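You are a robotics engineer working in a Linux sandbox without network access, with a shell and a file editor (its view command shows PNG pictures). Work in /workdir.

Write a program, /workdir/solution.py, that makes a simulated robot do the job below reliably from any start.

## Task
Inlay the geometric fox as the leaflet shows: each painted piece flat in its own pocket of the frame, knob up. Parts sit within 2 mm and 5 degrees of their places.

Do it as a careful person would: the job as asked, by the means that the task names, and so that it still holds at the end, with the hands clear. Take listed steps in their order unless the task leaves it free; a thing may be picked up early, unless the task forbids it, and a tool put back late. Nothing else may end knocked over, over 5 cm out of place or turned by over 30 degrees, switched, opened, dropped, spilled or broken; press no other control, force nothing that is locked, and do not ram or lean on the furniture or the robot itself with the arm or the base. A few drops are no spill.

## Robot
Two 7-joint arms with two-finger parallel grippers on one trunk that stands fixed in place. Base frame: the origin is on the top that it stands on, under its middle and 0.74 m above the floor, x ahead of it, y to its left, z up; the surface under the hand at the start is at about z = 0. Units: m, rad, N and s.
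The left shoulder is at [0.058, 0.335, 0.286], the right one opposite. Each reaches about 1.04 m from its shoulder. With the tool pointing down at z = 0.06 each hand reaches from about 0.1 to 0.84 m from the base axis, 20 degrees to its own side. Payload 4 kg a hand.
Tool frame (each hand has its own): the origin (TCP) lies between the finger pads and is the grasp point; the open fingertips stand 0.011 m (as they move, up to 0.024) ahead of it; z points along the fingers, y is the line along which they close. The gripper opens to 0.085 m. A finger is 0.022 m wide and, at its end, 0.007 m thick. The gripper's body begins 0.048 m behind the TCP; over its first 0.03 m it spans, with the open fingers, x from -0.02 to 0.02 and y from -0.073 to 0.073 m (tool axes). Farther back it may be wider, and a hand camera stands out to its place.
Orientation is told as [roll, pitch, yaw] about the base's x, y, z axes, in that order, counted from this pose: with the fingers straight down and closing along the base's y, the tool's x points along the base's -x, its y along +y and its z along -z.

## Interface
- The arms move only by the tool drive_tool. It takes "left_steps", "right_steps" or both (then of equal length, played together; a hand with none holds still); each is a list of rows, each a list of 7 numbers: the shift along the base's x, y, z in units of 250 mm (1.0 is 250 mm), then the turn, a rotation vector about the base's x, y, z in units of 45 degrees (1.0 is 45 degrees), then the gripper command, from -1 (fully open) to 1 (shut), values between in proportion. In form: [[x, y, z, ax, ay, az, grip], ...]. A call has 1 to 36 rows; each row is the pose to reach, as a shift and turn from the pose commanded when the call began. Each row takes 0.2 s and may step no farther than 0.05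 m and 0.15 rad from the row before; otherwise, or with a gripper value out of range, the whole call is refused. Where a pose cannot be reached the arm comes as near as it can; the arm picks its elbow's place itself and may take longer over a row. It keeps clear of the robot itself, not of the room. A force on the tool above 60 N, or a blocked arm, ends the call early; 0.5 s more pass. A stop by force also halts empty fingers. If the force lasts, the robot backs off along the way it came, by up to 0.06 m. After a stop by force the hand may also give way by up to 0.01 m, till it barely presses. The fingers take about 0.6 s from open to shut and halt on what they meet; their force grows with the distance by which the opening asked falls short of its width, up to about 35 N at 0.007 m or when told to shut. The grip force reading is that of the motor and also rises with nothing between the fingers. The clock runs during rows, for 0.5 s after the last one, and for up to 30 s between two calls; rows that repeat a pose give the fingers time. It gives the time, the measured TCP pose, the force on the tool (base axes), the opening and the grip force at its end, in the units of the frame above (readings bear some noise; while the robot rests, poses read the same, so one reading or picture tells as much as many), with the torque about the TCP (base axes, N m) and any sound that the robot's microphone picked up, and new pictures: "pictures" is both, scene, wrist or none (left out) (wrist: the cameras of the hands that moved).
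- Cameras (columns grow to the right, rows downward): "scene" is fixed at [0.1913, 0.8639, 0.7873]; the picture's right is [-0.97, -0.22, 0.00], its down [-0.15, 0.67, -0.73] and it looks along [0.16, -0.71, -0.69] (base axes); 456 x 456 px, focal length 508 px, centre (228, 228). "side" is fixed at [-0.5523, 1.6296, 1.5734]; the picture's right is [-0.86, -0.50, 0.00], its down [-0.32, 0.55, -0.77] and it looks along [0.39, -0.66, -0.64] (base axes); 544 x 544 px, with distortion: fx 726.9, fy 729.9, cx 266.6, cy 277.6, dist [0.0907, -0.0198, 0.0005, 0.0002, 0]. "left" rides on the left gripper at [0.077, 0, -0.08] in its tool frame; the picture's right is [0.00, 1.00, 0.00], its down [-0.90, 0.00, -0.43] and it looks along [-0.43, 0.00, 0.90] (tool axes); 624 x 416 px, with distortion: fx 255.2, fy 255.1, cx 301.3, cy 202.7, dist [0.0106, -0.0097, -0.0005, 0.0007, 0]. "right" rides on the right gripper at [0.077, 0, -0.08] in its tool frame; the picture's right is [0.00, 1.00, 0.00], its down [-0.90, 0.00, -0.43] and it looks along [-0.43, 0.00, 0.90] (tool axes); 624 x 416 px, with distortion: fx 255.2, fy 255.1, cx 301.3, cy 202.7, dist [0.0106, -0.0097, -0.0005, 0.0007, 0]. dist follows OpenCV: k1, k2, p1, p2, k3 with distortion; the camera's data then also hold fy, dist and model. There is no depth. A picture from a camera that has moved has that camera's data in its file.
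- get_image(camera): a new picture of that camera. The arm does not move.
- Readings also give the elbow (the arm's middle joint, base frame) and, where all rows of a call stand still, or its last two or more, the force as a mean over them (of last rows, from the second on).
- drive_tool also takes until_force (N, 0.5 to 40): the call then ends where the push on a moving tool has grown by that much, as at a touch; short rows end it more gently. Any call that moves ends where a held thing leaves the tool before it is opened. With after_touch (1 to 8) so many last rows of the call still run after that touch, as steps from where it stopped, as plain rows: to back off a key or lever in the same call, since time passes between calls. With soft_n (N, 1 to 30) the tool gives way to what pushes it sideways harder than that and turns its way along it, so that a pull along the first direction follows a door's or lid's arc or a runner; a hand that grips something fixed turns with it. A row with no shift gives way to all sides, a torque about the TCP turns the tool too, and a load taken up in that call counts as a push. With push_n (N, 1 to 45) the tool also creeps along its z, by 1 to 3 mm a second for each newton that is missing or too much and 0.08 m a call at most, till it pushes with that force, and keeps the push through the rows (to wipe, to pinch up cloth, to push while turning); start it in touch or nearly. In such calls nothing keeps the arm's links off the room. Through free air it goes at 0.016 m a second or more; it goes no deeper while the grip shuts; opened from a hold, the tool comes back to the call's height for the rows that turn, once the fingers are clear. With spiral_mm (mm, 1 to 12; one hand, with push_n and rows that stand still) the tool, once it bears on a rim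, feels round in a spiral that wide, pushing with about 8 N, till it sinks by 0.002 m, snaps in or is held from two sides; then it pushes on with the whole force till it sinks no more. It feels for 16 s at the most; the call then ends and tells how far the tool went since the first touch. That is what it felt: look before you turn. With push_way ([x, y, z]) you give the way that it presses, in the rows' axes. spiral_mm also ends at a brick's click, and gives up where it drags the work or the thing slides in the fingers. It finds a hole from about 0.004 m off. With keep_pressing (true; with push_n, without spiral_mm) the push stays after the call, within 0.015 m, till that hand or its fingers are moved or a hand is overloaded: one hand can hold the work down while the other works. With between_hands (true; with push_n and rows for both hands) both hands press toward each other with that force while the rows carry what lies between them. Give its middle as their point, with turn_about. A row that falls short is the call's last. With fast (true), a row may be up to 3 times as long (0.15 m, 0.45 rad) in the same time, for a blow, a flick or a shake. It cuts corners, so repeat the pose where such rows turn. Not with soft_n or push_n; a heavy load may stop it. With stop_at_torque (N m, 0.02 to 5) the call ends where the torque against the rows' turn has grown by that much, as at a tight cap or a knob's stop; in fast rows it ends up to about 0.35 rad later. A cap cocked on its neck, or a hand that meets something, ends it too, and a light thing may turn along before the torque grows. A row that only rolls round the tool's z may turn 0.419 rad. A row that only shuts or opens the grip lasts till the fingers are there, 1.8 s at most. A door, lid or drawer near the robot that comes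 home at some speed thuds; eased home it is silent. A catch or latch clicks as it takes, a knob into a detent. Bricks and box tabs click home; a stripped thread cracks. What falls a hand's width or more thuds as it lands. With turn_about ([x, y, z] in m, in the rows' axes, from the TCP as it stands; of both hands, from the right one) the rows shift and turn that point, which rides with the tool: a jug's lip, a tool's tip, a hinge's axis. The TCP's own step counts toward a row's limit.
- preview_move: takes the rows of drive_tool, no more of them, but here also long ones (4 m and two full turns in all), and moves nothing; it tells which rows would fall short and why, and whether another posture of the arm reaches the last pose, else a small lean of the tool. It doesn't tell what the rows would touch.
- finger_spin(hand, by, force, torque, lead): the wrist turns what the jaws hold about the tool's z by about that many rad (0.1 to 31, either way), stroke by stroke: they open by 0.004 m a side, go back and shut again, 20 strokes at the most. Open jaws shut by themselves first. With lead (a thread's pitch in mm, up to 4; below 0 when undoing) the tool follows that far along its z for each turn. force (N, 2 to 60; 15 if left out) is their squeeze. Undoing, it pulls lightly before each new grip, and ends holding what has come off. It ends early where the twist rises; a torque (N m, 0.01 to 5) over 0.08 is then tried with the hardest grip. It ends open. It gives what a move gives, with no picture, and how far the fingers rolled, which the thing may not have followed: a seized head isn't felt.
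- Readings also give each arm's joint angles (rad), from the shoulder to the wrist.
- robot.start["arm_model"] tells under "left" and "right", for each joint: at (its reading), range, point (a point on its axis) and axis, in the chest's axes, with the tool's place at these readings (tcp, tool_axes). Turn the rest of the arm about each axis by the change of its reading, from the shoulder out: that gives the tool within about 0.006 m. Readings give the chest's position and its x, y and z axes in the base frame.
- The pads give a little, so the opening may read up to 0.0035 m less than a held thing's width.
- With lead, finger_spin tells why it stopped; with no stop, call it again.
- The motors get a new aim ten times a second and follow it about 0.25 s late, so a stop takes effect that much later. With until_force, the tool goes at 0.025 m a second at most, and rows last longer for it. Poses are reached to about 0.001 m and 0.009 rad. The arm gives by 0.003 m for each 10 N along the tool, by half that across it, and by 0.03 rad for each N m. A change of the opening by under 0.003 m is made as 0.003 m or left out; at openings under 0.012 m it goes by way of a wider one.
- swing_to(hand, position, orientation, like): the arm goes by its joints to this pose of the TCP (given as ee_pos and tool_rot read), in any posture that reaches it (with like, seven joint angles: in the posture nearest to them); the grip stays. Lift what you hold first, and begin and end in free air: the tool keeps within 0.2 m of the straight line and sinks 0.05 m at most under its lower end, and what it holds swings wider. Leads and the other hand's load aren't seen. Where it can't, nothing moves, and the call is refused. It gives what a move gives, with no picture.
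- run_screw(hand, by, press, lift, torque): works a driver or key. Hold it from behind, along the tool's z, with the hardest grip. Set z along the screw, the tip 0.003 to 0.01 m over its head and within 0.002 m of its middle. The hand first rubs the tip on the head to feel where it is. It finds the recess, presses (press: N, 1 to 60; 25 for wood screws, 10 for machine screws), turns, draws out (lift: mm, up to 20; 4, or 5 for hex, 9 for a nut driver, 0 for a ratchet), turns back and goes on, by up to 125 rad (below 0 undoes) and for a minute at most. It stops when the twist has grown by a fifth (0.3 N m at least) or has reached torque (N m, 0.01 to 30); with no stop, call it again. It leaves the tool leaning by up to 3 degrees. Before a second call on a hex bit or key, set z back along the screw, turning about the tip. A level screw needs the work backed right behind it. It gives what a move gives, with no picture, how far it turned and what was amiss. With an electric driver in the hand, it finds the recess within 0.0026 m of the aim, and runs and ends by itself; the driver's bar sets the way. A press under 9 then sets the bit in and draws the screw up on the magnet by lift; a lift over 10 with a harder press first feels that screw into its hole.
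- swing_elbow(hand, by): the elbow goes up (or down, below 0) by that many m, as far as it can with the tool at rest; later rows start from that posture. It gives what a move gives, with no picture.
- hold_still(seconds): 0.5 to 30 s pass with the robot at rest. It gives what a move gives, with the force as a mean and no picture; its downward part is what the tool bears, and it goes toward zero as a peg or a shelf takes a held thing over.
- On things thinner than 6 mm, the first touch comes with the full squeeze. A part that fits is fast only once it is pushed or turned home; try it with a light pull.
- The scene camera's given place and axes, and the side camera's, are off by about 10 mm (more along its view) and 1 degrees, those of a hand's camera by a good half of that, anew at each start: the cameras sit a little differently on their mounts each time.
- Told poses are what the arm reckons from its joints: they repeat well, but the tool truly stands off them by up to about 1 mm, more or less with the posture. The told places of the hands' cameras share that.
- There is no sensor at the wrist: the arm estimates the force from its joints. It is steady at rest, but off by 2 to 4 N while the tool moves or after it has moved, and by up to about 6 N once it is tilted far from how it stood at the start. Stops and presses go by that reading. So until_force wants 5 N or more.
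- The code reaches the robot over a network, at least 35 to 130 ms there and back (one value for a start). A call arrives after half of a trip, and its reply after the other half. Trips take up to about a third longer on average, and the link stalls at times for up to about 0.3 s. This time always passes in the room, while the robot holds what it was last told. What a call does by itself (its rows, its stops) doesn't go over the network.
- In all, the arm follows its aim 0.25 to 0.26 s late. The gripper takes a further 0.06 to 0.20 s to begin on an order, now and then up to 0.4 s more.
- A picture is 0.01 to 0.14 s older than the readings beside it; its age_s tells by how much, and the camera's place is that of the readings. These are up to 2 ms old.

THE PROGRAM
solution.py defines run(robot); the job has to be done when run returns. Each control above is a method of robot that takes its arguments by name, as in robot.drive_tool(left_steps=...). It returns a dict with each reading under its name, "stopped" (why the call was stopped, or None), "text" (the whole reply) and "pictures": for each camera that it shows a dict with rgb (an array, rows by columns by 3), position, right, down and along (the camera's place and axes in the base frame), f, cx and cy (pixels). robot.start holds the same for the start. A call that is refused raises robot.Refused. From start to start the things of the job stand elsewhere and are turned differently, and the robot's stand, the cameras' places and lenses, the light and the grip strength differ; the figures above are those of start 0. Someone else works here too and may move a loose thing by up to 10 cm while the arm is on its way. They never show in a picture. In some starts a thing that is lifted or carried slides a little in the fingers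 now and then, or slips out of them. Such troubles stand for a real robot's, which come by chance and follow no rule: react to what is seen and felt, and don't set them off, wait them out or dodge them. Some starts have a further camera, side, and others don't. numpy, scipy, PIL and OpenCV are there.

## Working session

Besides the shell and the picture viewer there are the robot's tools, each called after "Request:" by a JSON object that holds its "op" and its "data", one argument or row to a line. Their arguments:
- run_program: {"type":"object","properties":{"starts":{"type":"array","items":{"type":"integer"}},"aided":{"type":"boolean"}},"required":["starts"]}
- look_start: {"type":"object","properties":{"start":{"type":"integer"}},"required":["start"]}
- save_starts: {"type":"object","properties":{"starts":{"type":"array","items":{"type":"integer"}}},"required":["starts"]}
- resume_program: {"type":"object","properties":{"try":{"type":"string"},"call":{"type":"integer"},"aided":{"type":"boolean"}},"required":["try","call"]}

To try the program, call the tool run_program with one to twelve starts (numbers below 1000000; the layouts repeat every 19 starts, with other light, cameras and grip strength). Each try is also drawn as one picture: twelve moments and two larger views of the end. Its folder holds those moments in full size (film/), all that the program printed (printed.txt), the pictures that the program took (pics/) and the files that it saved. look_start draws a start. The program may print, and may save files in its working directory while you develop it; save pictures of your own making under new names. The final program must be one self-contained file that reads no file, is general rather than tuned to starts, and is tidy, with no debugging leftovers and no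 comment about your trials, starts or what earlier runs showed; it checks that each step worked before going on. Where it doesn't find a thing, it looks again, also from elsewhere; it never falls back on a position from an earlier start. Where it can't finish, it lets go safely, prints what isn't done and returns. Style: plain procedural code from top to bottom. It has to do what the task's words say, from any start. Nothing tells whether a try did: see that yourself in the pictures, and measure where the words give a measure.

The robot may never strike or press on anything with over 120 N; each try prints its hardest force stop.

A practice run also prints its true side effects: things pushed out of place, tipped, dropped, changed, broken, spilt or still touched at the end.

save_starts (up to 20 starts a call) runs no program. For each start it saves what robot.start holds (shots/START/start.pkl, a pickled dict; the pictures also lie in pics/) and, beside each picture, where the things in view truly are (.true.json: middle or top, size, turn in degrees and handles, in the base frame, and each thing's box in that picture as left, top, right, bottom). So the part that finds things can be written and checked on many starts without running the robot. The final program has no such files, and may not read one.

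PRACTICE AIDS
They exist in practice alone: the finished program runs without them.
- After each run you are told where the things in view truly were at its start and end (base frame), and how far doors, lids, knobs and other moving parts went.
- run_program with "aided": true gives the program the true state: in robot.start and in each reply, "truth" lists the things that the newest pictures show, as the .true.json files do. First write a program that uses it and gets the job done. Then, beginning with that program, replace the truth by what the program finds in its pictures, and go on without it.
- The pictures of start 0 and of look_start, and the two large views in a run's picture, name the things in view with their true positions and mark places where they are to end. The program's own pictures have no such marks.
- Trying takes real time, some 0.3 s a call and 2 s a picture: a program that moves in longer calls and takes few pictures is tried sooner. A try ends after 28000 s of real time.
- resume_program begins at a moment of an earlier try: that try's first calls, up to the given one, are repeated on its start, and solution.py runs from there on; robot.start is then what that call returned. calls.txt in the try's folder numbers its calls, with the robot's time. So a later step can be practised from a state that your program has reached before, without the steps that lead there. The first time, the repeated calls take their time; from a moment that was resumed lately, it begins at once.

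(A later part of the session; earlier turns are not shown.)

View /workdir/v/a.png

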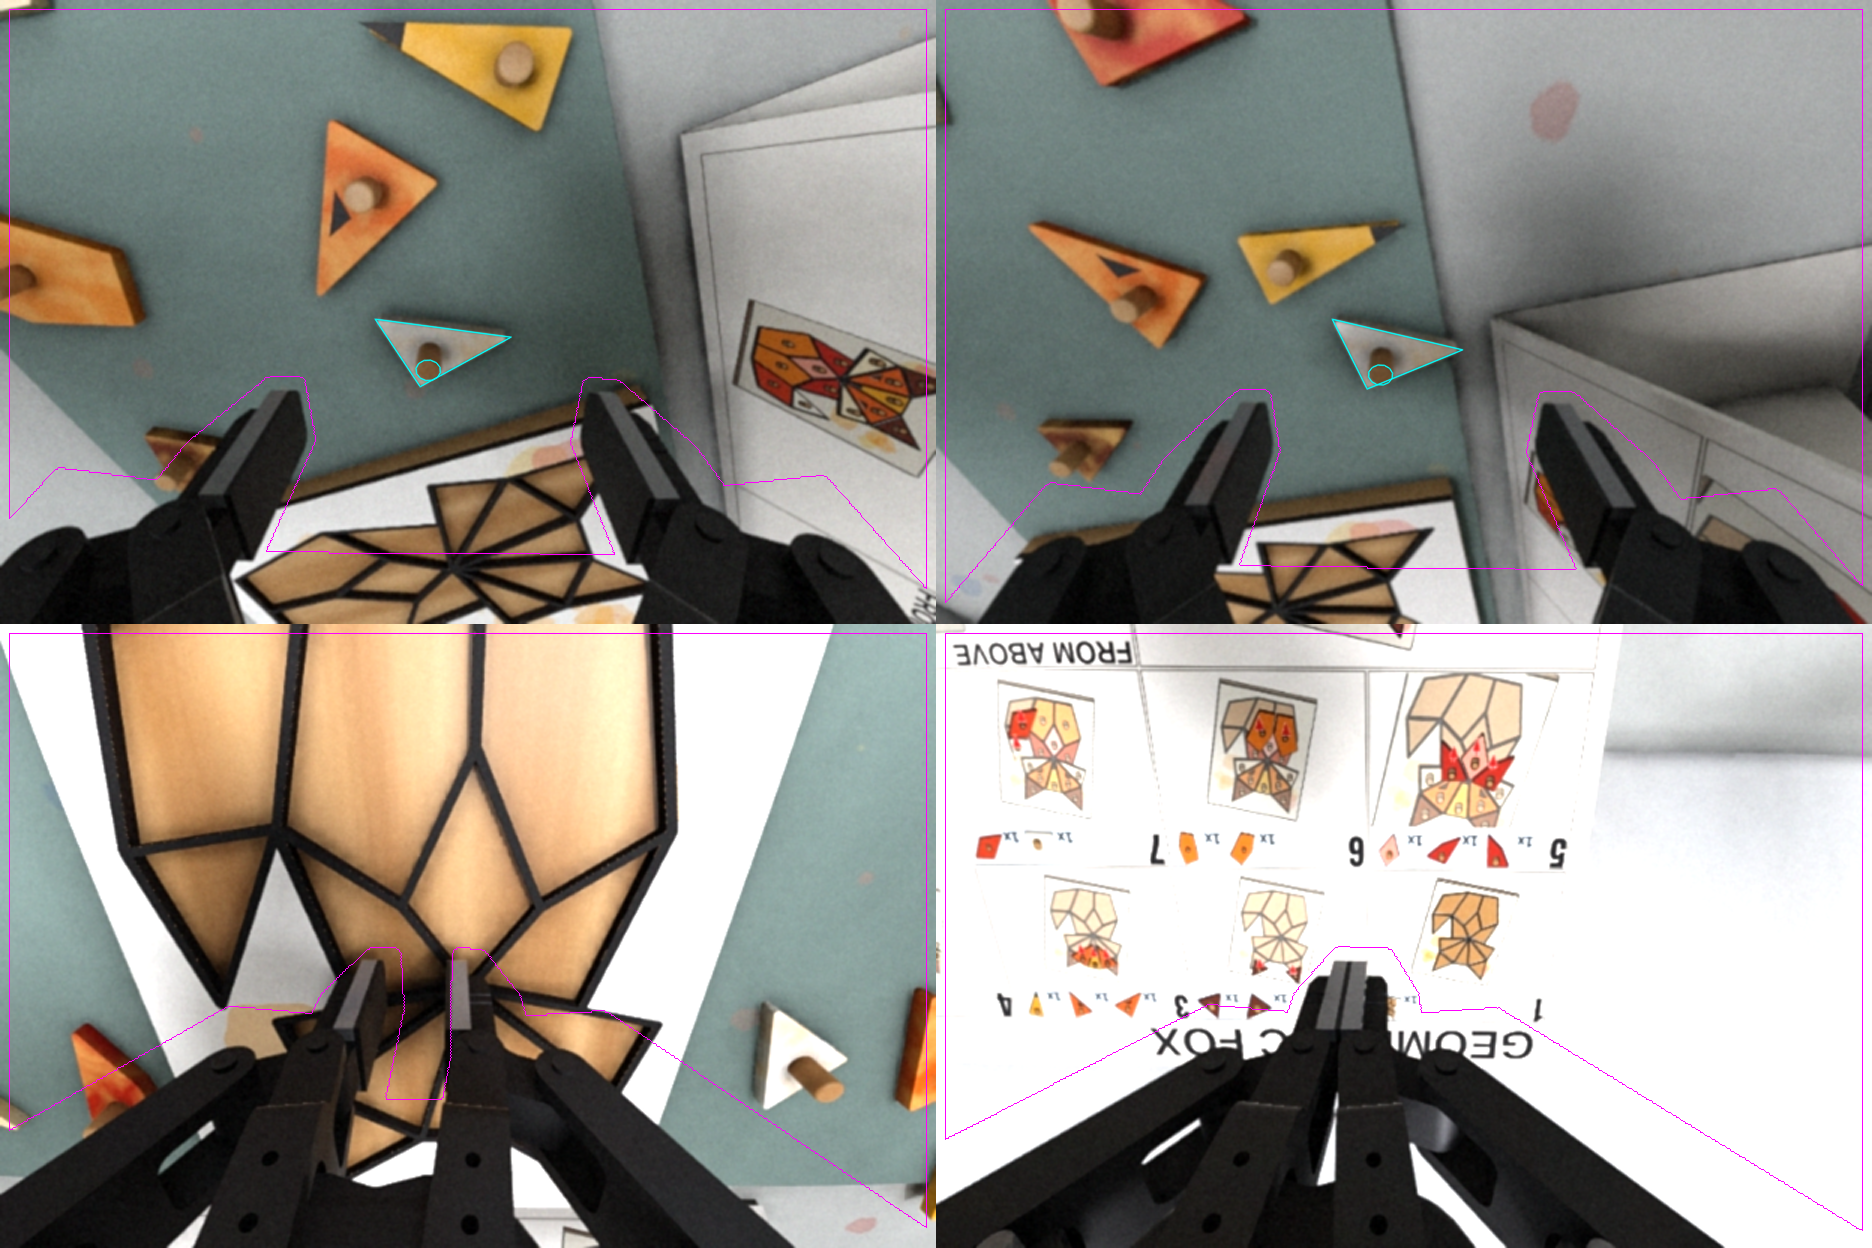

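```bash
cd /workdir; ls; ls dev; cat dev/p1_model.py
```

```text
dev
pics
runs
shots
solution.py
start0
v
__pycache__
cam.py
fitframe.py
fitpieces.py
hl.py
kin.py
knobs.py
lib.py
p1_model.py
p2_vision.py
summ.py
t1.py
"""Inlay the geometric fox in the order of its leaflet.

The hand cameras are calibrated on the frame. Each piece is then recognised by its outline and
paint, taken by its knob, measured in the hand, lined up with its pocket in one picture, lowered
by touch and checked. Poses are 4 x 4 matrices in the base frame, in m.
"""
import cv2
import numpy as np
from scipy.spatial.transform import Rotation

# The fox as drawn on the frame, in mm: x to its right, y towards its ears. A capital letter is a
# point where ribs meet, the small letter is its mirror image.
MM = 0.001
CORNERS = {"N": (0, 6), "B": (20, 92), "T": (66, 64), "E": (68, 130), "C": (76, 22),
           "K": (44, 15.26), "S": (24, -28), "D": (0, -78), "H": (62, -54), "F": (40, -130),
           "M": (0, -130), "U": (112, -46), "V": (100, -108), "W": (96, 14)}
CORNERS.update({key.lower(): (-x, y) for key, (x, y) in CORNERS.items()})
OUTLINE = "MFVUWHKCTEBbetckhf"
PLATE = np.array([(-90, -146), (126, -146), (126, 146), (-90, 146)]) * MM
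MIDDLE = np.array([18, 0, 0]) * MM

# Each piece: its corners counter-clockwise, its knob, and its paint as log(R/G), log(B/G).
PIECES = {
    "left ear": ("tbe", (-49.8, 93.8), (0.41, -0.47)),
    "right ear": ("BTE", (49.8, 93.8), (0.42, -0.51)),
    "left eye": ("Nbt", (-33.0, 61.1), (0.48, -0.72)),
    "right eye": ("NTB", (33.0, 61.1), (0.59, -0.87)),
    "forehead": ("NBb", (0.0, 72.0), (0.31, -1.05)),
    "left cheek": ("Ntc", (-56.5, 34.3), (0.07, -0.15)),
    "right cheek": ("NCT", (56.5, 34.3), (0.07, -0.15)),
    "left shoulder": ("Nkhs", (-31.0, -6.0), (0.90, -0.47)),
    "right shoulder": ("NSHK", (31.0, -6.0), (0.56, -0.50)),
    "chest": ("NsDS", (0.0, -30.0), (0.30, -0.14)),
    "left leg": ("shfMD", (-26.0, -84.0), (0.40, -0.80)),
    "right leg": ("SDMFH", (26.0, -84.0), (0.44, -0.81)),
    "tail tip": ("HUW", (91.3, -32.5), (0.05, -0.09)),
    "tail": ("HFVU", (78.0, -89.0), (0.58, -0.56)),
}
# The eye pieces have one shape: the black eye, and the plain spot that mirrors it, from the knob.
EYE_MARKS = {"left eye": ((2.2, -15.9), (13.1, -9.5)), "right eye": ((-2.2, -15.9), (-13.1, -9.5))}
STEPS = [("left ear", "right ear"), ("left eye", "right eye", "forehead"),
         ("left cheek", "right cheek"), ("left shoulder", "right shoulder", "chest"),
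         ("left leg", "right leg"), ("tail tip", "tail")]

POCKET_INSET, PIECE_INSET, OUTLINE_WIDTH = 1.55 * MM, 2.15 * MM, 2.2 * MM
POCKET_DEPTH, THICKNESS, SIDE_SEEN = 5 * MM, 8 * MM, 6.8 * MM
KNOB_RADIUS, KNOB_HEIGHT = 5.7 * MM, 15.8 * MM
BOARD_TOP, FRAME_TOP = 8 * MM, 27 * MM
BOARD_HALF = np.array([0.395, 0.16])

HANDS = ("left", "right")
FULL_OPENING = 0.085
TOOL_DOWN = np.diag([-1.0, 1.0, -1.0])
CAMERA_IN_TOOL = np.array([[0, -0.9026, -0.4305, 0.077], [1, 0, 0, 0],
                           [0, -0.4305, 0.9026, -0.08], [0, 0, 0, 1]])
UP = np.array([0.0, 0.0, 1.0])
inv = np.linalg.inv
norm = np.linalg.norm


# ---------------------------------------------------------------- geometry

def turn(vector):
    return cv2.Rodrigues(np.asarray(vector, float))[0]


def pose(position=(0, 0, 0), axes=np.eye(3)):
    result = np.eye(4)
    result[:3, :3], result[:3, 3] = axes, position
    return result


def apply(frame, points):
    return points @ frame[:3, :3].T + frame[:3, 3]


def nudge(frame, change):
    """Shift a pose by change[:3] and turn it about its own origin by change[3:6]."""
    return pose(frame[:3, 3] + change[:3], turn(change[3:6]) @ frame[:3, :3])


def gap(start, end):
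    """The change that nudges one pose into another."""
    spin = Rotation.from_matrix(end[:3, :3] @ start[:3, :3].T).as_rotvec()
    return np.r_[end[:3, 3] - start[:3, 3], spin]


def raised(frame, height):
    return pose(UP * height) @ frame


def yaw_of(frame):
    return np.arctan2(frame[1, 0], frame[0, 0])


def tilt_of(frame):
    return np.arccos(min(1.0, abs(frame[2, 2])))


def at_height(points, height):
    return np.concatenate([points, np.full(points.shape[:-1] + (1,), height)], -1)


def polygon(letters, inset):
    """The fox's polygon with these corners, with every side moved inwards."""
    points = np.array([CORNERS[letter] for letter in letters]) * MM
    sides = np.roll(points, -1, 0) - points
    inward = sides[:, ::-1] * [-1, 1] / norm(sides, axis=1)[:, None]
    before = np.roll(inward, 1, 0)
    return points + inset * (inward + before) / (1 + (inward * before).sum(1))[:, None]


def along_sides(corners, margin, spacing):
    """Points along a polygon's sides, clear of its corners, and the sides' directions there."""
    points, directions = [], []
    for start, end in zip(corners, np.roll(corners, -1, 0)):
        length = norm(end - start)
        count = max(2, int((length - 2 * margin) / spacing) + 1)
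        for distance in np.linspace(margin, length - margin, count):
            points.append(start + (end - start) * distance / length)
            directions.append((end - start) / length)
    return at_height(np.array(points), 0), at_height(np.array(directions), 0)


def shape_of(name, inset=0.0):
    """A piece's top face in its own frame, whose origin is the foot of the knob."""
    return polygon(PIECES[name][0], PIECE_INSET + inset) - np.array(PIECES[name][1]) * MM


def seat_of(name):
    """A piece's pose in the frame's coordinates when it lies in its pocket."""
    return pose(np.r_[np.array(PIECES[name][1]) * MM, THICKNESS - POCKET_DEPTH])


def beside_frame(frame, points):
    """How far points lie outside the frame's plate, seen from above; below 0 inside."""
    return (abs(apply(inv(frame), points) - MIDDLE)[..., :2] - PLATE[2] + MIDDLE[:2]).max(-1)


def fingertip_reach(opening):
    return 0.0245 - 0.0135 * (opening / FULL_OPENING) ** 2.2


def robust_fit(residuals, start, expected, spread, scale):
    """A Gauss-Newton step on residuals in pixels that shuns outliers and respects a prior."""
    now = residuals(start)
    slopes = np.stack([residuals(start + step) - now for step in np.eye(len(start)) * 1e-5], 1) * 1e5
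    step = np.zeros(len(start))
    for _ in range(6):
        weighted = slopes.T / (1 + ((now + slopes @ step) / scale) ** 2)
        step = -np.linalg.solve(weighted @ slopes + np.diag(spread ** -2.0),
                                weighted @ now + (start - expected) / spread ** 2)
    return start + step


ROUND = np.array([(np.cos(a), np.sin(a)) for a in np.arange(12) * np.pi / 6])
KNOB_RIM = at_height(ROUND * KNOB_RADIUS, KNOB_HEIGHT)
KNOB_BODY = np.r_[KNOB_RIM, KNOB_RIM * [1, 1, 0]]
PIECE_EDGES = {name: along_sides(shape_of(name), 5 * MM, 3.5 * MM) for name in PIECES}
POCKET_EDGES = {name: along_sides(polygon(PIECES[name][0], POCKET_INSET), 7 * MM, 5 * MM)
                for name in PIECES}
RIM_EDGES = [along_sides(polygon(OUTLINE, -OUTLINE_WIDTH)[::-1], 7 * MM, 4 * MM),
             along_sides(PLATE, 10 * MM, 12 * MM)]


def body_of(name):
    return np.r_[at_height(shape_of(name), 0), at_height(shape_of(name), -THICKNESS)]
```

```bash
cd /workdir; cat dev/p2_vision.py
```

```text
# ---------------------------------------------------------------- pictures

def project(view, points):
    local = (points - view["pose"][:3, 3]) @ view["pose"][:3, :3]
    depth = np.maximum(local[..., 2], 0.005)
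    x, y = np.clip(local[..., 0] / depth, -2, 2), np.clip(local[..., 1] / depth, -2, 2)
    k1, k2, p1, p2 = view["dist"][:4]
    r2 = x * x + y * y
    radial = 1 + k1 * r2 + k2 * r2 * r2
    bent = np.stack([x * radial + 2 * p1 * x * y + p2 * (r2 + 2 * x * x),
                     y * radial + 2 * p2 * x * y + p1 * (r2 + 2 * y * y)], -1)
    return bent * view["focal"] + view["centre"]


def sample(image, pixels):
    grid = pixels.reshape(len(pixels), -1, 2).astype(np.float32)
    values = cv2.remap(image, grid, None, cv2.INTER_LINEAR)
    return values.reshape(pixels.shape[:-1] + image.shape[2:])


def blot(view, mask, points, margin):
    """Clear the part of a mask that a convex body covers."""
    hull = cv2.convexHull(np.round(project(view, points)).astype(np.int32))
    cv2.fillConvexPoly(mask, hull, 0)
    cv2.polylines(mask, [hull], True, 0, 2 * margin)


def gripper_parts(opening):
    """Convex bodies in the tool frame that cover the gripper as its camera sees it."""
    half, tip = opening / 2, fingertip_reach(opening)
    profiles = [(0.0115, [(half, tip), (half + 0.008, tip), (half + 0.016, tip - 0.025),
                          (half + 0.016, tip - 0.045), (half, tip - 0.045)]),
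                (0.0145, [(half + 0.002, tip - 0.04), (half + 0.036, tip - 0.036),
                          (0.078, -0.065), (0.01, -0.065)]),
                (0.0200, [(half, tip - 0.052), (half + 0.014, tip - 0.052), (0.025, -0.065),
                          (0.005, -0.065)]),
                (0.0240, [(0.0, -0.047), (0.03, -0.047), (0.04, -0.075), (0.0, -0.075)])]
    return [np.array([(x, side * y, z) for y, z in profile for x in (-width, width)])
            for width, profile in profiles for side in (-1, 1)]


def make_view(picture, opening, camera):
    """A hand camera's picture, white-balanced, with its pose and the part free of the gripper."""
    told = pose(picture["position"], Rotation.from_matrix(
        np.array([picture["right"], picture["down"], picture["along"]]).T).as_matrix())
    image = cv2.GaussianBlur(picture["rgb"].astype(np.float32), (0, 0), 0.6)
    view = {"image": image / np.float32(camera["white"]), "told": told,
            "pose": told @ camera["mount"], "tool": told @ inv(CAMERA_IN_TOOL),
            "focal": np.array([picture["f"], picture.get("fy", picture["f"])]),
            "centre": np.array([picture["cx"], picture["cy"]]) - 0.5,
            "dist": picture.get("dist", np.zeros(5)), "free": np.zeros(image.shape[:2], np.float32)}
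    view["free"][6:-6, 6:-6] = 1
    for part in gripper_parts(opening):
        blot(view, view["free"], apply(view["tool"], part), 3 if camera["calibrated"] else 22)
    return view


def from_above(view, plane, half_size, cell):
    """The picture redrawn on a plane: its colours, where they are valid, and the cells' places."""
    steps = np.arange(-round(half_size / cell), round(half_size / cell) + 1) * cell
    places = apply(plane, at_height(np.stack(np.meshgrid(steps, steps), -1), 0))
    pixels = project(view, places)
    return sample(view["image"], pixels), sample(view["free"], pixels) > 0.99, places


def edge_axes(view, frame, points, directions):
    """Where edge points fall in a picture, with unit vectors along the edge and to its left."""
    pixels = project(view, apply(frame, points))
    along = project(view, apply(frame, points + directions * MM)) - pixels
    along /= np.maximum(norm(along, axis=1), 1e-9)[:, None]
    return pixels, along, along[:, ::-1] * [1, -1]


def slopes_across(view, pixels, along, across, reach):
    """The colour slope across edges, every quarter pixel within reach."""
    shifts = np.arange(-reach - 0.5, reach + 0.51, 0.25)
    grid = (pixels[:, None, None] + shifts[None, :, None, None] * across[:, None, None]
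            + np.arange(-2, 3)[None, None, :, None] * along[:, None, None])
    profile = sample(view["image"], grid).mean(2)
    return profile[:, 4:] - profile[:, :-4]


def peaks(strength):
    """Each row's peak: its offset from the middle in pixels, and its height (0 at a row's end)."""
    shifts = (np.arange(strength.shape[1]) - strength.shape[1] // 2) * 0.25
    best, height = strength.argmax(1), strength.max(1)
    crest = np.clip(strength - 0.7 * height[:, None], 0, None) * (abs(shifts - shifts[best, None]) < 1.4)
    inside = (best > 0) & (best < len(shifts) - 1)
    return crest @ shifts / np.maximum(crest.sum(1), 1e-9), height * inside


def misfit(view, frame, edges):
    """The distance in pixels from each model point to the edge found for it."""
    return ((project(view, apply(frame, edges["points"])) - edges["pixels"]) * edges["across"]).sum(1)


def support(view, frame, edges):
    """The share of the model's visible edges that the picture bears out."""
    close = np.exp(-(misfit(view, frame, edges) / 1.2) ** 2)
    return (close * np.minimum(1, edges["strength"] / 0.04)).sum() / max(edges["visible"], 15)


# ---------------------------------------------------------------- seeing the frame

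def frame_edges(view, frame, empty, reach):
    """Find the dark-to-light edges of the frame's plate, of its outline and of its empty pockets."""
    eye = apply(inv(frame), view["pose"][:3, 3])
    parts = list(RIM_EDGES)
    for name in empty:
        points, directions = POCKET_EDGES[name]
        wall_seen = np.cross(directions, eye - points)[:, 2] > 0
        parts.append((points - UP * POCKET_DEPTH * wall_seen[:, None], directions))
    points, directions = (np.concatenate(part) for part in zip(*parts))
    pixels, along, across = edge_axes(view, frame, points, directions)
    shift, strength = peaks(slopes_across(view, pixels, along, across, reach) @ [0.4, 0.45, 0.15])
    visible = sample(view["free"], pixels) > 0.99
    keep = visible & (strength > 0.03)
    return {"points": points[keep], "pixels": (pixels + across * shift[:, None])[keep],
            "across": across[keep], "strength": strength[keep], "visible": visible.sum()}


def fit_frame(view, frame, empty, reaches=(6, 4, 2.5, 2), slack=1.0):
    """Refine the frame's pose in one picture; gives the pose and its support."""
    level = pose([frame[0, 3], frame[1, 3], FRAME_TOP], turn(UP * yaw_of(frame)))
    spread = np.array([0.02, 0.02, 0.001 * slack, 0.003 * slack, 0.003 * slack, 0.1])
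    change = gap(level, frame)
    for reach in reaches:
        edges = frame_edges(view, nudge(level, change), empty, reach)
        if len(edges["points"]) < 25:
            return frame, 0.0
        change = robust_fit(lambda x: misfit(view, nudge(level, x), edges), change, 0, spread, reach / 4)
    return nudge(level, change), support(view, nudge(level, change), edges)


def search_frame(view, empty):
    """Look for the pattern of black ribs anywhere in a picture; gives the pose and its support."""
    cell, half = 3 * MM, 56
    below = pose([view["pose"][0, 3], view["pose"][1, 3], FRAME_TOP])
    colours, valid, places = from_above(view, below, 0.54, cell)
    grey = np.log(colours.mean(2) + 0.05)
    lines = np.clip(cv2.morphologyEx(grey, cv2.MORPH_BLACKHAT, np.ones((5, 5), np.uint8)), 0, 0.8)
    lines = cv2.GaussianBlur(lines * cv2.erode(np.uint8(valid), np.ones((5, 5), np.uint8)), (0, 0), 1)
    found = []
    for yaw in np.radians(np.arange(0, 360, 3)):
        pattern = np.zeros((2 * half + 1, 2 * half + 1), np.float32)
        for letters, _, _ in PIECES.values():
            cells = polygon(letters, 0) @ turn(UP * yaw)[:2, :2].T / cell + half
            cv2.polylines(pattern, [np.round(cells * 16).astype(np.int32)], True, 1, 1, cv2.LINE_8, 4)
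        pattern = cv2.GaussianBlur(pattern, (0, 0), 0.8) - cv2.GaussianBlur(pattern, (0, 0), 4)
        _, score, _, (column, row) = cv2.minMaxLoc(cv2.matchTemplate(lines, pattern, cv2.TM_CCORR))
        found.append((score, pose(places[row + half, column + half], turn(UP * yaw))))
    found.sort(key=lambda item: -item[0])
    fits = [fit_frame(view, frame, empty, (7, 6, 4, 3, 2.5, 2), 10) for _, frame in found[:3]]
    return max(fits, key=lambda fit: fit[1])


def fit_mount(views, frames, empty):
    """Find how the camera truly sits on the hand from views of the frame, each already fitted."""
    edges = [frame_edges(view, frame, empty, 2) for view, frame in zip(views, frames)]
    level = pose([frames[-1][0, 3], frames[-1][1, 3], FRAME_TOP], turn(UP * yaw_of(frames[-1])))

    def residuals(x):
        return np.concatenate([misfit(dict(view, pose=view["told"] @ nudge(np.eye(4), x[:6])),
                                      nudge(level, x[6:]), found) for view, found in zip(views, edges)])

    spread = np.array([0.01] * 3 + [0.02] * 3 + [0.05, 0.05, 0.00005, 0.0003, 0.0003, 0.1])
    change = np.zeros(12)
    for scale in (20, 5, 1, 0.5):
        change = robust_fit(residuals, change, 0, spread, scale)
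    return nudge(np.eye(4), change[:6]), nudge(level, change[6:]), np.median(abs(residuals(change)))


def plate_white(view, frame):
    """The colour of the frame's white margin in a picture."""
    pixels = project(view, apply(frame, along_sides(PLATE * 0.95, 0, 10 * MM)[0]))
    return np.median(sample(view["image"], pixels)[sample(view["free"], pixels) > 0.99], 0)


# ---------------------------------------------------------------- seeing a piece

def piece_edges(view, name, piece, reach):
    """Find a piece's edges: its top face, the foot of the sides in sight, and the knob's rim."""
    free = view["free"].copy()
    blot(view, free, apply(piece, KNOB_BODY), 2)
    points, directions = PIECE_EDGES[name]
    feet = points - UP * SIDE_SEEN
    pixels, along, across = edge_axes(view, piece, points, directions)
    side = np.maximum(0, ((pixels - project(view, apply(piece, feet))) * across).sum(1))
    foot_pixels = pixels - across * side[:, None]
    top = norm(slopes_across(view, pixels, along, across, reach), axis=2)
    foot = norm(slopes_across(view, foot_pixels, along, across, reach), axis=2)
    apart = side > 3.5
    shift, strength = peaks(np.where(apart[:, None] & (reach <= 2), top, (top + foot) / 2))
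    visible = (sample(free, pixels) > 0.99) & (sample(free, foot_pixels) > 0.99)
    keep = visible & (strength > 0.012)

    rim_pixels, rim_along, rim_across = edge_axes(view, piece, KNOB_RIM, np.cross(UP, KNOB_RIM) / KNOB_RADIUS)
    rim_shift, rim_strength = peaks(norm(slopes_across(view, rim_pixels, rim_along / 2, rim_across,
                                                       min(reach, 4)), axis=2))
    rim_visible = sample(view["free"], rim_pixels) > 0.99
    rim_keep = rim_visible & (rim_strength > 0.012)
    return {"points": np.r_[points[keep], KNOB_RIM[rim_keep]],
            "pixels": np.r_[(pixels + across * shift[:, None])[keep],
                            (rim_pixels + rim_across * rim_shift[:, None])[rim_keep]],
            "across": np.r_[across[keep], rim_across[rim_keep]],
            "strength": np.r_[strength[keep], rim_strength[rim_keep]],
            "visible": visible.sum() + rim_visible.sum()}


def fit_piece(views, name, piece, expected, spread, reaches):
    """Refine a piece's pose in these views; gives the pose and its support in each of them.

    The seventh unknown takes up blur that makes the whole outline look wider or narrower.
    """
    change, spread = np.r_[gap(expected, piece), 0], np.r_[spread, 0.3]
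    for reach in reaches:
        edges = [piece_edges(view, name, nudge(expected, change), reach) for view in views]
        if sum(len(found["points"]) for found in edges) < 10:
            return piece, [0.0] * len(views)
        change = robust_fit(lambda x: np.concatenate([misfit(view, nudge(expected, x), found) + x[6]
                                                      for view, found in zip(views, edges)]),
                            change, 0, spread, reach / 3.5)
    piece = nudge(expected, change)
    return piece, [support(view, piece, found) for view, found in zip(views, edges)]


def paint_penalty(view, name, piece):
    """How badly the colours on a piece's face disagree with its paint; 0 where they agree."""
    free = view["free"].copy()
    blot(view, free, apply(piece, KNOB_BODY), 1)
    pixels = project(view, apply(piece, along_sides(shape_of(name, 3 * MM), 2 * MM, 3 * MM)[0]))
    colours = sample(view["image"], pixels)[sample(free, pixels) > 0.99] + 0.005
    if len(colours) < 6:
        return 1.0
    paint = np.array(PIECES[name][2])
    off = norm(np.log(colours[:, ::2] / colours[:, 1:2]) - paint, axis=1) / (0.12 + 0.25 * norm(paint))
    penalty = 0.3 * np.clip(off - 1, 0, 1.5).mean()
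    if name in EYE_MARKS:
        pixels = project(view, apply(piece, at_height(np.array(EYE_MARKS[name]) * MM, 0)))
        mark, plain = sample(view["image"], pixels)[:, 0] / np.median(colours[:, 0])
        penalty += 0.3 * np.clip(mark - plain + 0.3, 0, 1)
    return penalty


def match_outlines(view, plane, names, span):
    """The best places and turns of these outlines on a plane, with the knob near its origin."""
    cell = 1.5 * MM
    reach = round(span / cell)
    colours, valid, places = from_above(view, plane, 0.066 + span, cell)
    slope = (cv2.Sobel(colours, -1, 1, 0) + 1j * cv2.Sobel(colours, -1, 0, 1)) / 8
    field = (slope ** 2).sum(2)
    field = field / (abs(field) + 0.035 ** 2) * valid
    field = cv2.GaussianBlur(field.real, (0, 0), 0.9) + 1j * cv2.GaussianBlur(field.imag, (0, 0), 0.9)
    windows = np.lib.stride_tricks.sliding_window_view(field, (2 * reach + 1, 2 * reach + 1))
    first = len(field) // 2 - reach
    yaws = np.radians(np.arange(0, 360, 5))
    turns = np.exp(1j * yaws)[:, None]
    found = []
    for name in names:
        points, directions = (part[::2, :2] @ [1, 1j] for part in PIECE_EDGES[name])
        cells = np.round(points * turns / cell) + first * (1 + 1j)
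        scores = np.einsum("ypij,yp->yij", windows[cells.imag.astype(int), cells.real.astype(int)],
                           np.complex64(-np.conj(directions * turns) ** 2)).real / len(points)
        for _ in range(3):
            index, row, column = np.unravel_index(scores.argmax(), scores.shape)
            piece = pose(places[first + row, first + column], plane[:3, :3] @ turn(UP * yaws[index]))
            found.append((scores.max() - 0.7 * paint_penalty(view, name, piece), name, piece))
            scores[np.arange(index - 5, index + 6) % len(yaws)] = -1
    return [item[1:] for item in sorted(found, key=lambda item: -item[0])]


def judge(views, name, piece, height, reaches):
    """Fit one guess at a loose piece whose top is near this height, lying flat or leaning."""
    level = pose([piece[0, 3], piece[1, 3], height], turn(UP * yaw_of(piece)))
    piece, supports = fit_piece(views, name, piece, level, [0.01, 0.01, 0.004, 0.12, 0.12, 0.2], reaches)
    score = np.mean(supports) - paint_penalty(views[-1], name, piece) - 0.15 * tilt_of(piece)
    return {"name": name, "pose": piece, "score": score, "last": supports[-1], "height": height}


def recognise(view, point, names, span=0.018):
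    """The guesses, best first, at which piece has its knob near this point and how it lies."""
    matches = match_outlines(view, pose(point), names, span)[:6]
    scale = view["focal"][0] * MM / norm(view["pose"][:3, 3] - point)
    reaches = [max(2, round(scale * mm)) for mm in (4.5, 3.5, 2.5, 1.5, 1)]
    guesses = [judge([view], name, piece, point[2], reaches) for name, piece in matches]
    return sorted(guesses, key=lambda guess: -guess["score"])


def detect_pieces(view, allowed, names):
    """Recognise the pieces behind the warm-coloured patches that lie where allowed(places) holds."""
    cell = 1.5 * MM
    eye = view["pose"][:3, 3]
    below = pose([eye[0], eye[1], BOARD_TOP + THICKNESS - 2 * MM])
    colours, valid, places = from_above(view, below, 1.1 * eye[2], cell)
    colours = cv2.GaussianBlur(colours, (0, 0), 0.8) + 0.02
    warm = np.uint8(valid & allowed(places) & (np.log(colours[..., 0] / colours[..., 2]) > 0.27))
    _, labels, sizes, _ = cv2.connectedComponentsWithStats(warm)
    warm[sizes[labels, cv2.CC_STAT_AREA] * cell ** 2 > 0.012] = 0
    warm = cv2.morphologyEx(warm, cv2.MORPH_CLOSE, np.ones((5, 5), np.uint8))
    pixels = project(view, places)
    found = []
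    for _ in range(30):
        _, depth, _, (column, row) = cv2.minMaxLoc(cv2.distanceTransform(warm, cv2.DIST_L2, 5))
        if depth * cell < 4 * MM:
            break
        guess = recognise(view, places[row, column], names)[0]
        cv2.circle(warm, (column, row), round(depth) + 6, 0, -1)
        if guess["score"] > 0.4:
            found.append(guess)
            rest = np.ones_like(view["free"])
            blot(view, rest, apply(guess["pose"], np.r_[body_of(guess["name"]), KNOB_RIM]), 3)
            warm[sample(rest, pixels) < 0.5] = 0
    return found
```

```bash
cd /workdir; cat dev/kin.py; cat dev/lib.py; cat dev/t1.py; cat solution.py
```

```text
import numpy as np, cv2, pickle
from scipy.spatial.transform import Rotation
DOWN=np.diag([-1.,1,-1])
def rot(v): return cv2.Rodrigues(np.asarray(v,float))[0]
def rotvec(R): return Rotation.from_matrix(R).as_rotvec()
def rpy(r,p,y): return Rotation.from_euler('xyz',[r,p,y]).as_matrix()@DOWN
def to_rpy(R): return Rotation.from_matrix(R@DOWN).as_euler('xyz').tolist()
def mk(start,h):
    m=start['arm_model'][h]; C=np.array(start['chest axes']).T; c=np.array(start['chest position'])
    ax=np.array(m['axis'])@C.T; ax/=np.linalg.norm(ax,axis=1)[:,None]
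    u,_,vt=np.linalg.svd(C@np.array(m['tool_axes']).T)
    return dict(at=np.array(m['at']),range=np.array(m['range']),axis=ax,point=np.array(m['point'])@C.T+c,tcp=C@m['tcp']+c,R=u@vt)
def fk(m,q):
    R=np.eye(3); t=np.zeros(3); A=[];P=[]
    for a,p,d in zip(m['axis'],m['point'],q-m['at']):
        A.append(R@a); P.append(R@p+t); Q=rot(a*d); t=t+R@(p-Q@p); R=R@Q
    return R@m['tcp']+t,R@m['R'],np.array(A),np.array(P)
def ik(m,p,R,q3=0.):
    w=p-R[:,2]*.31-m['point'][0]
    q=np.array([np.arctan2(w[1],w[0])*m['axis'][0][2],.5,q3,1.8,0,.9,0]); fr=[0,1,3,4,5,6]
    t,Q,A,P=fk(m,q); q[6]=np.arctan2(np.cross(Q[:,0],R[:,0])@A[6],Q[:,0]@R[:,0])
    for _ in range(40):
        t,Q,A,P=fk(m,q); e=np.r_[p-t,.3*rotvec(R@Q.T)]
        if np.linalg.norm(e)<3e-4: break
        J=np.c_[np.cross(A,t-P),.3*A][fr].T
        d=J.T@np.linalg.solve(J@J.T+1e-4*np.eye(6),e); q[fr]+=d*min(1,.4/abs(d).max())
    else: return None
    q=(q+np.pi)%(2*np.pi)-np.pi
    if (q<m['range'][:,0]+.03).any() or (q>m['range'][:,1]-.03).any(): return None
    return q
class A:
    def __init__(s,robot):
        s.r=robot; s.last=robot.start; s.m={h:mk(robot.start,h) for h in('left','right')}; s.g={'left':-1.,'right':-1.}
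    def pose(s,h): return np.array(s.last[h+'_ee_pos']),rpy(*s.last[h+'_tool_rot'])
    def swing(s,h,p,R):
        p=np.array(p,float); q=ik(s.m[h],p,R)
        if q is None: print('no ik',h,p.round(3)); return None
        t0=s.last['clock']
        try: s.last=s.r.swing_to(hand=h,position=p.tolist(),orientation=to_rpy(R),like=q.tolist())
        except s.r.Refused as e: print('refused',h,p.round(3),e); return None
        P,Q=s.pose(h)
        print('swing',h,p.round(3),'err',((P-p)*1000).round(1),rotvec(Q@R.T).round(3),'dq',(np.array(s.last[h+'_joint angles'])-q).round(2),'t',round(s.last['clock']-t0,1),s.last['stopped'])
        return s.last
    def go(s,h,p,R=None,g=None,step=.04,hold=1,**kw):
        P,Q=s.pose(h); g=s.g[h] if g is None else g; s.g[h]=g
        d=np.array(p)-P; w=np.zeros(3) if R is None else rotvec(R@Q.T)
        n=int(max(1,np.ceil(np.linalg.norm(d)/step),np.ceil(np.linalg.norm(w)/.14)))
        rows=[list(d*min(i,n)/n/.25)+list(w*min(i,n)/n/(np.pi/4))+[g] for i in range(1,n+1+hold)]
        s.last=s.r.drive_tool(**{h+'_steps':rows},**kw)
        if s.last['stopped']: print('STOP',s.last['stopped'])
        return s.last
    def snap(s,h,name):
        o=s.r.get_image(camera=h); d=dict(o); d['_last']={k:v for k,v in s.last.items() if k!='pictures'}; d['_hand']=h
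        pickle.dump(d,open(f'{name}.pkl','wb')); return o
import glob,pickle,json
exec(''.join(open(f).read() for f in sorted(glob.glob('/workdir/dev/p[0-9]_*.py'))))
np.set_printoptions(precision=3,suppress=True,linewidth=170)
def raw_cam(): return dict(white=np.full(3,200.),mount=np.eye(4),calibrated=False)
def true_pose(t):
    n=t['name'][:-6]; P=shape_of(n); c=(P.min(0)+P.max(0))/2; R=turn(UP*np.radians(t['yaw']))
    return n,pose(np.array(t['centre'])-R@np.r_[c,0.004],R)
def draw(view,items,S=2,mask=True):
    im=np.uint8(np.clip(view['image']*230,0,255)); 
    im=cv2.resize(im,None,fx=S,fy=S,interpolation=cv2.INTER_CUBIC)
    if mask: cv2.drawContours(im,cv2.findContours(cv2.resize(np.uint8(view['free']),None,fx=S,fy=S),cv2.RETR_LIST,cv2.CHAIN_APPROX_NONE)[0],-1,(255,0,255),1)
    px=lambda P: np.int32(((project(view,P)+.5)*S-.5)*16)
    for n,T,txt in items:
        if n=='frame':
            for k in PIECES: cv2.polylines(im,[px(apply(T,at_height(polygon(PIECES[k][0],POCKET_INSET),0)))],True,(0,255,0),1,cv2.LINE_AA,4)
            continue
        cv2.polylines(im,[px(apply(T,at_height(shape_of(n),0))),px(apply(T,KNOB_RIM))],True,(0,255,255),1,cv2.LINE_AA,4)
        if txt: cv2.putText(im,txt,tuple((px(T[:3,3])//16+[10,-25]).tolist()),0,.45,(255,255,0),1,cv2.LINE_AA)
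    return im
def save(ims,cols,path='/workdir/v/a.png'):
    h,w=ims[0].shape[:2]; M=np.zeros((h*-(-len(ims)//cols),w*cols,3),np.uint8)
    for j,i in enumerate(ims): M[j//cols*h:j//cols*h+i.shape[0],j%cols*w:j%cols*w+i.shape[1]]=i
    cv2.imwrite(path,M[...,::-1])
exec(open('/workdir/dev/lib.py').read())
import time
ims=[]
for run in ['runs/005_start5','runs/005_start13']:
    T={t['name']:t for t in pickle.load(open(run+'/start.pkl','rb'))['truth']}
    cams={}
    for h in HANDS:
        cam=raw_cam(); views=[make_view(pickle.load(open(f,'rb'))['pictures'][h],.085,cam) for f in sorted(glob.glob(f'{run}/F{h}*.pkl'))]
        t=time.time(); fr=[search_frame(v,PIECES) for v in views]; print([round(f[1],2) for f in fr],time.time()-t)
        m,F,e=fit_mount(views,[f[0] for f in fr],PIECES); print(gap(np.eye(4),m)*1000,gap(np.eye(4),F)*1000,e,[plate_white(v,f[0]) for v,f in zip(views,fr)])
        cams[h]=dict(white=200*plate_white(views[0],fr[0][0]),mount=m,calibrated=True)
    pickle.dump(cams,open(run+'/cams.pk','wb'))
    for n,t in T.items():
        if 'piece' not in n: continue
        n,P=true_pose(t); s=n
        for f in sorted(glob.glob(f"{run}/P_{n.replace(' ','')}piece_*.pkl")):
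            d=pickle.load(open(f,'rb')); h=d['_hand']; v=make_view(d['pictures'][h],.085,cams[h]); t0=time.time()
            G=detect_pieces(v,lambda p: norm(p[...,:2]-P[:2,3],axis=-1)<.05,PIECES)
            G=[g for g in G if norm(g['pose'][:3,3]-P[:3,3])<.03]
            if not G: s+=' | NONE'; continue
            g=G[0]; e=gap(P,g['pose']); o=[x for x in recognise(v,g['pose'][:3,3],PIECES) if x['name']!=g['name'] or abs(gap(x['pose'],g['pose'])[5])>.3]
            s+=f" | {'' if g['name']==n and abs(e[5])<.1 else 'WRONG '+g['name']} {g['score']:.2f}/{o[0]['score']:.2f} z{e[2]*1000:.1f} t{np.degrees(tilt_of(g['pose'])):.0f}"
        print(s,round(time.time()-t0,2))
    ims.append(draw(v,[(g['name'],g['pose'],'')],1.5))
for n,w in [('f2',.0211),('leaf1',0)]:
    cam=raw_cam(); views=[make_view(pickle.load(open(f'runs/003_start3/f{i}.pkl','rb'))['pictures']['right'],[.085,.085,.021,.021][i],cam) for i in range(4)]
    m,F,e=fit_mount(views,[search_frame(v,PIECES)[0] for v in views],PIECES)
    ims.append(draw(make_view(pickle.load(open(f'runs/003_start3/{n}.pkl','rb'))['pictures']['right'],w,dict(white=np.full(3,120.),mount=m,calibrated=True)),[],1.5))
save(ims,2)
import sys; sys.path.insert(0,'/workdir/dev')
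from kin import *
def run(robot):
    T={t['name']:t for t in robot.start['truth']}
    pickle.dump(robot.start,open('start.pkl','wb'))
    s=A(robot)
    fx,fy=T['fox frame']['centre'][:2]
    def view(h,c,yaw,pitch,dist,name,roll=0):
        R=rpy(roll,pitch,yaw); d=R@np.array([-0.50,0,0.866])
        p=np.array(c)-d*dist-R@np.array([.077,0,-.08])
        if s.swing(h,p,R): s.snap(h,name)
    for h,sg in [('left',1),('right',-1)]:
        s.swing(h,[.3,sg*.62,.3],rpy(0,0,0))
    for h,sg in [('left',1),('right',-1)]:
        for i,(dx,dy,yaw,pitch,dist) in enumerate([(-.02,0,0,0.2,0.3),(0,0,-sg*1.4,0.1,0.25),(0.0,0,sg*0.8,0.1,0.22),(0,0,-sg*2.6,0.0,0.2),(0,0,0,0,0.18)]):
            view(h,[fx+dx,fy+dy,0.027],yaw,pitch,dist,f'F{h}{i}')
        s.go(h,s.pose(h)[0]+[0,0,.08])
        for n,t in T.items():
            if 'piece' not in n: continue
            c=t['centre']
            if (c[1]-fy)*sg<0: continue
            r=np.hypot(c[0]-.06,c[1]-sg*.33); az=np.arctan2(c[1]-sg*.33,c[0]-.06)
            pitch=max(0,np.arcsin((.27-r)/.4))
            az+=.5*sg; R=rpy(0,pitch,az)
            if not s.swing(h,np.array([c[0],c[1],.02])-R[:,2]*.15,R): continue
            s.snap(h,f"P_{n.replace(' ','')}_0")
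            if r<.26:
                view(h,[c[0],c[1],0.016],az,pitch+.15,0.19,f"P_{n.replace(' ','')}_1")
            else:
                for j,yaw in enumerate([.5*sg,2.0*sg,-2.0*sg]):
                    view(h,[c[0],c[1],0.016],az+yaw,0,0.185,f"P_{n.replace(' ','')}_{j+1}")
            s.go(h,s.pose(h)[0]+[0,0,.08])
        s.swing(h,[.3,sg*.62,.3],rpy(0,0,0))
```

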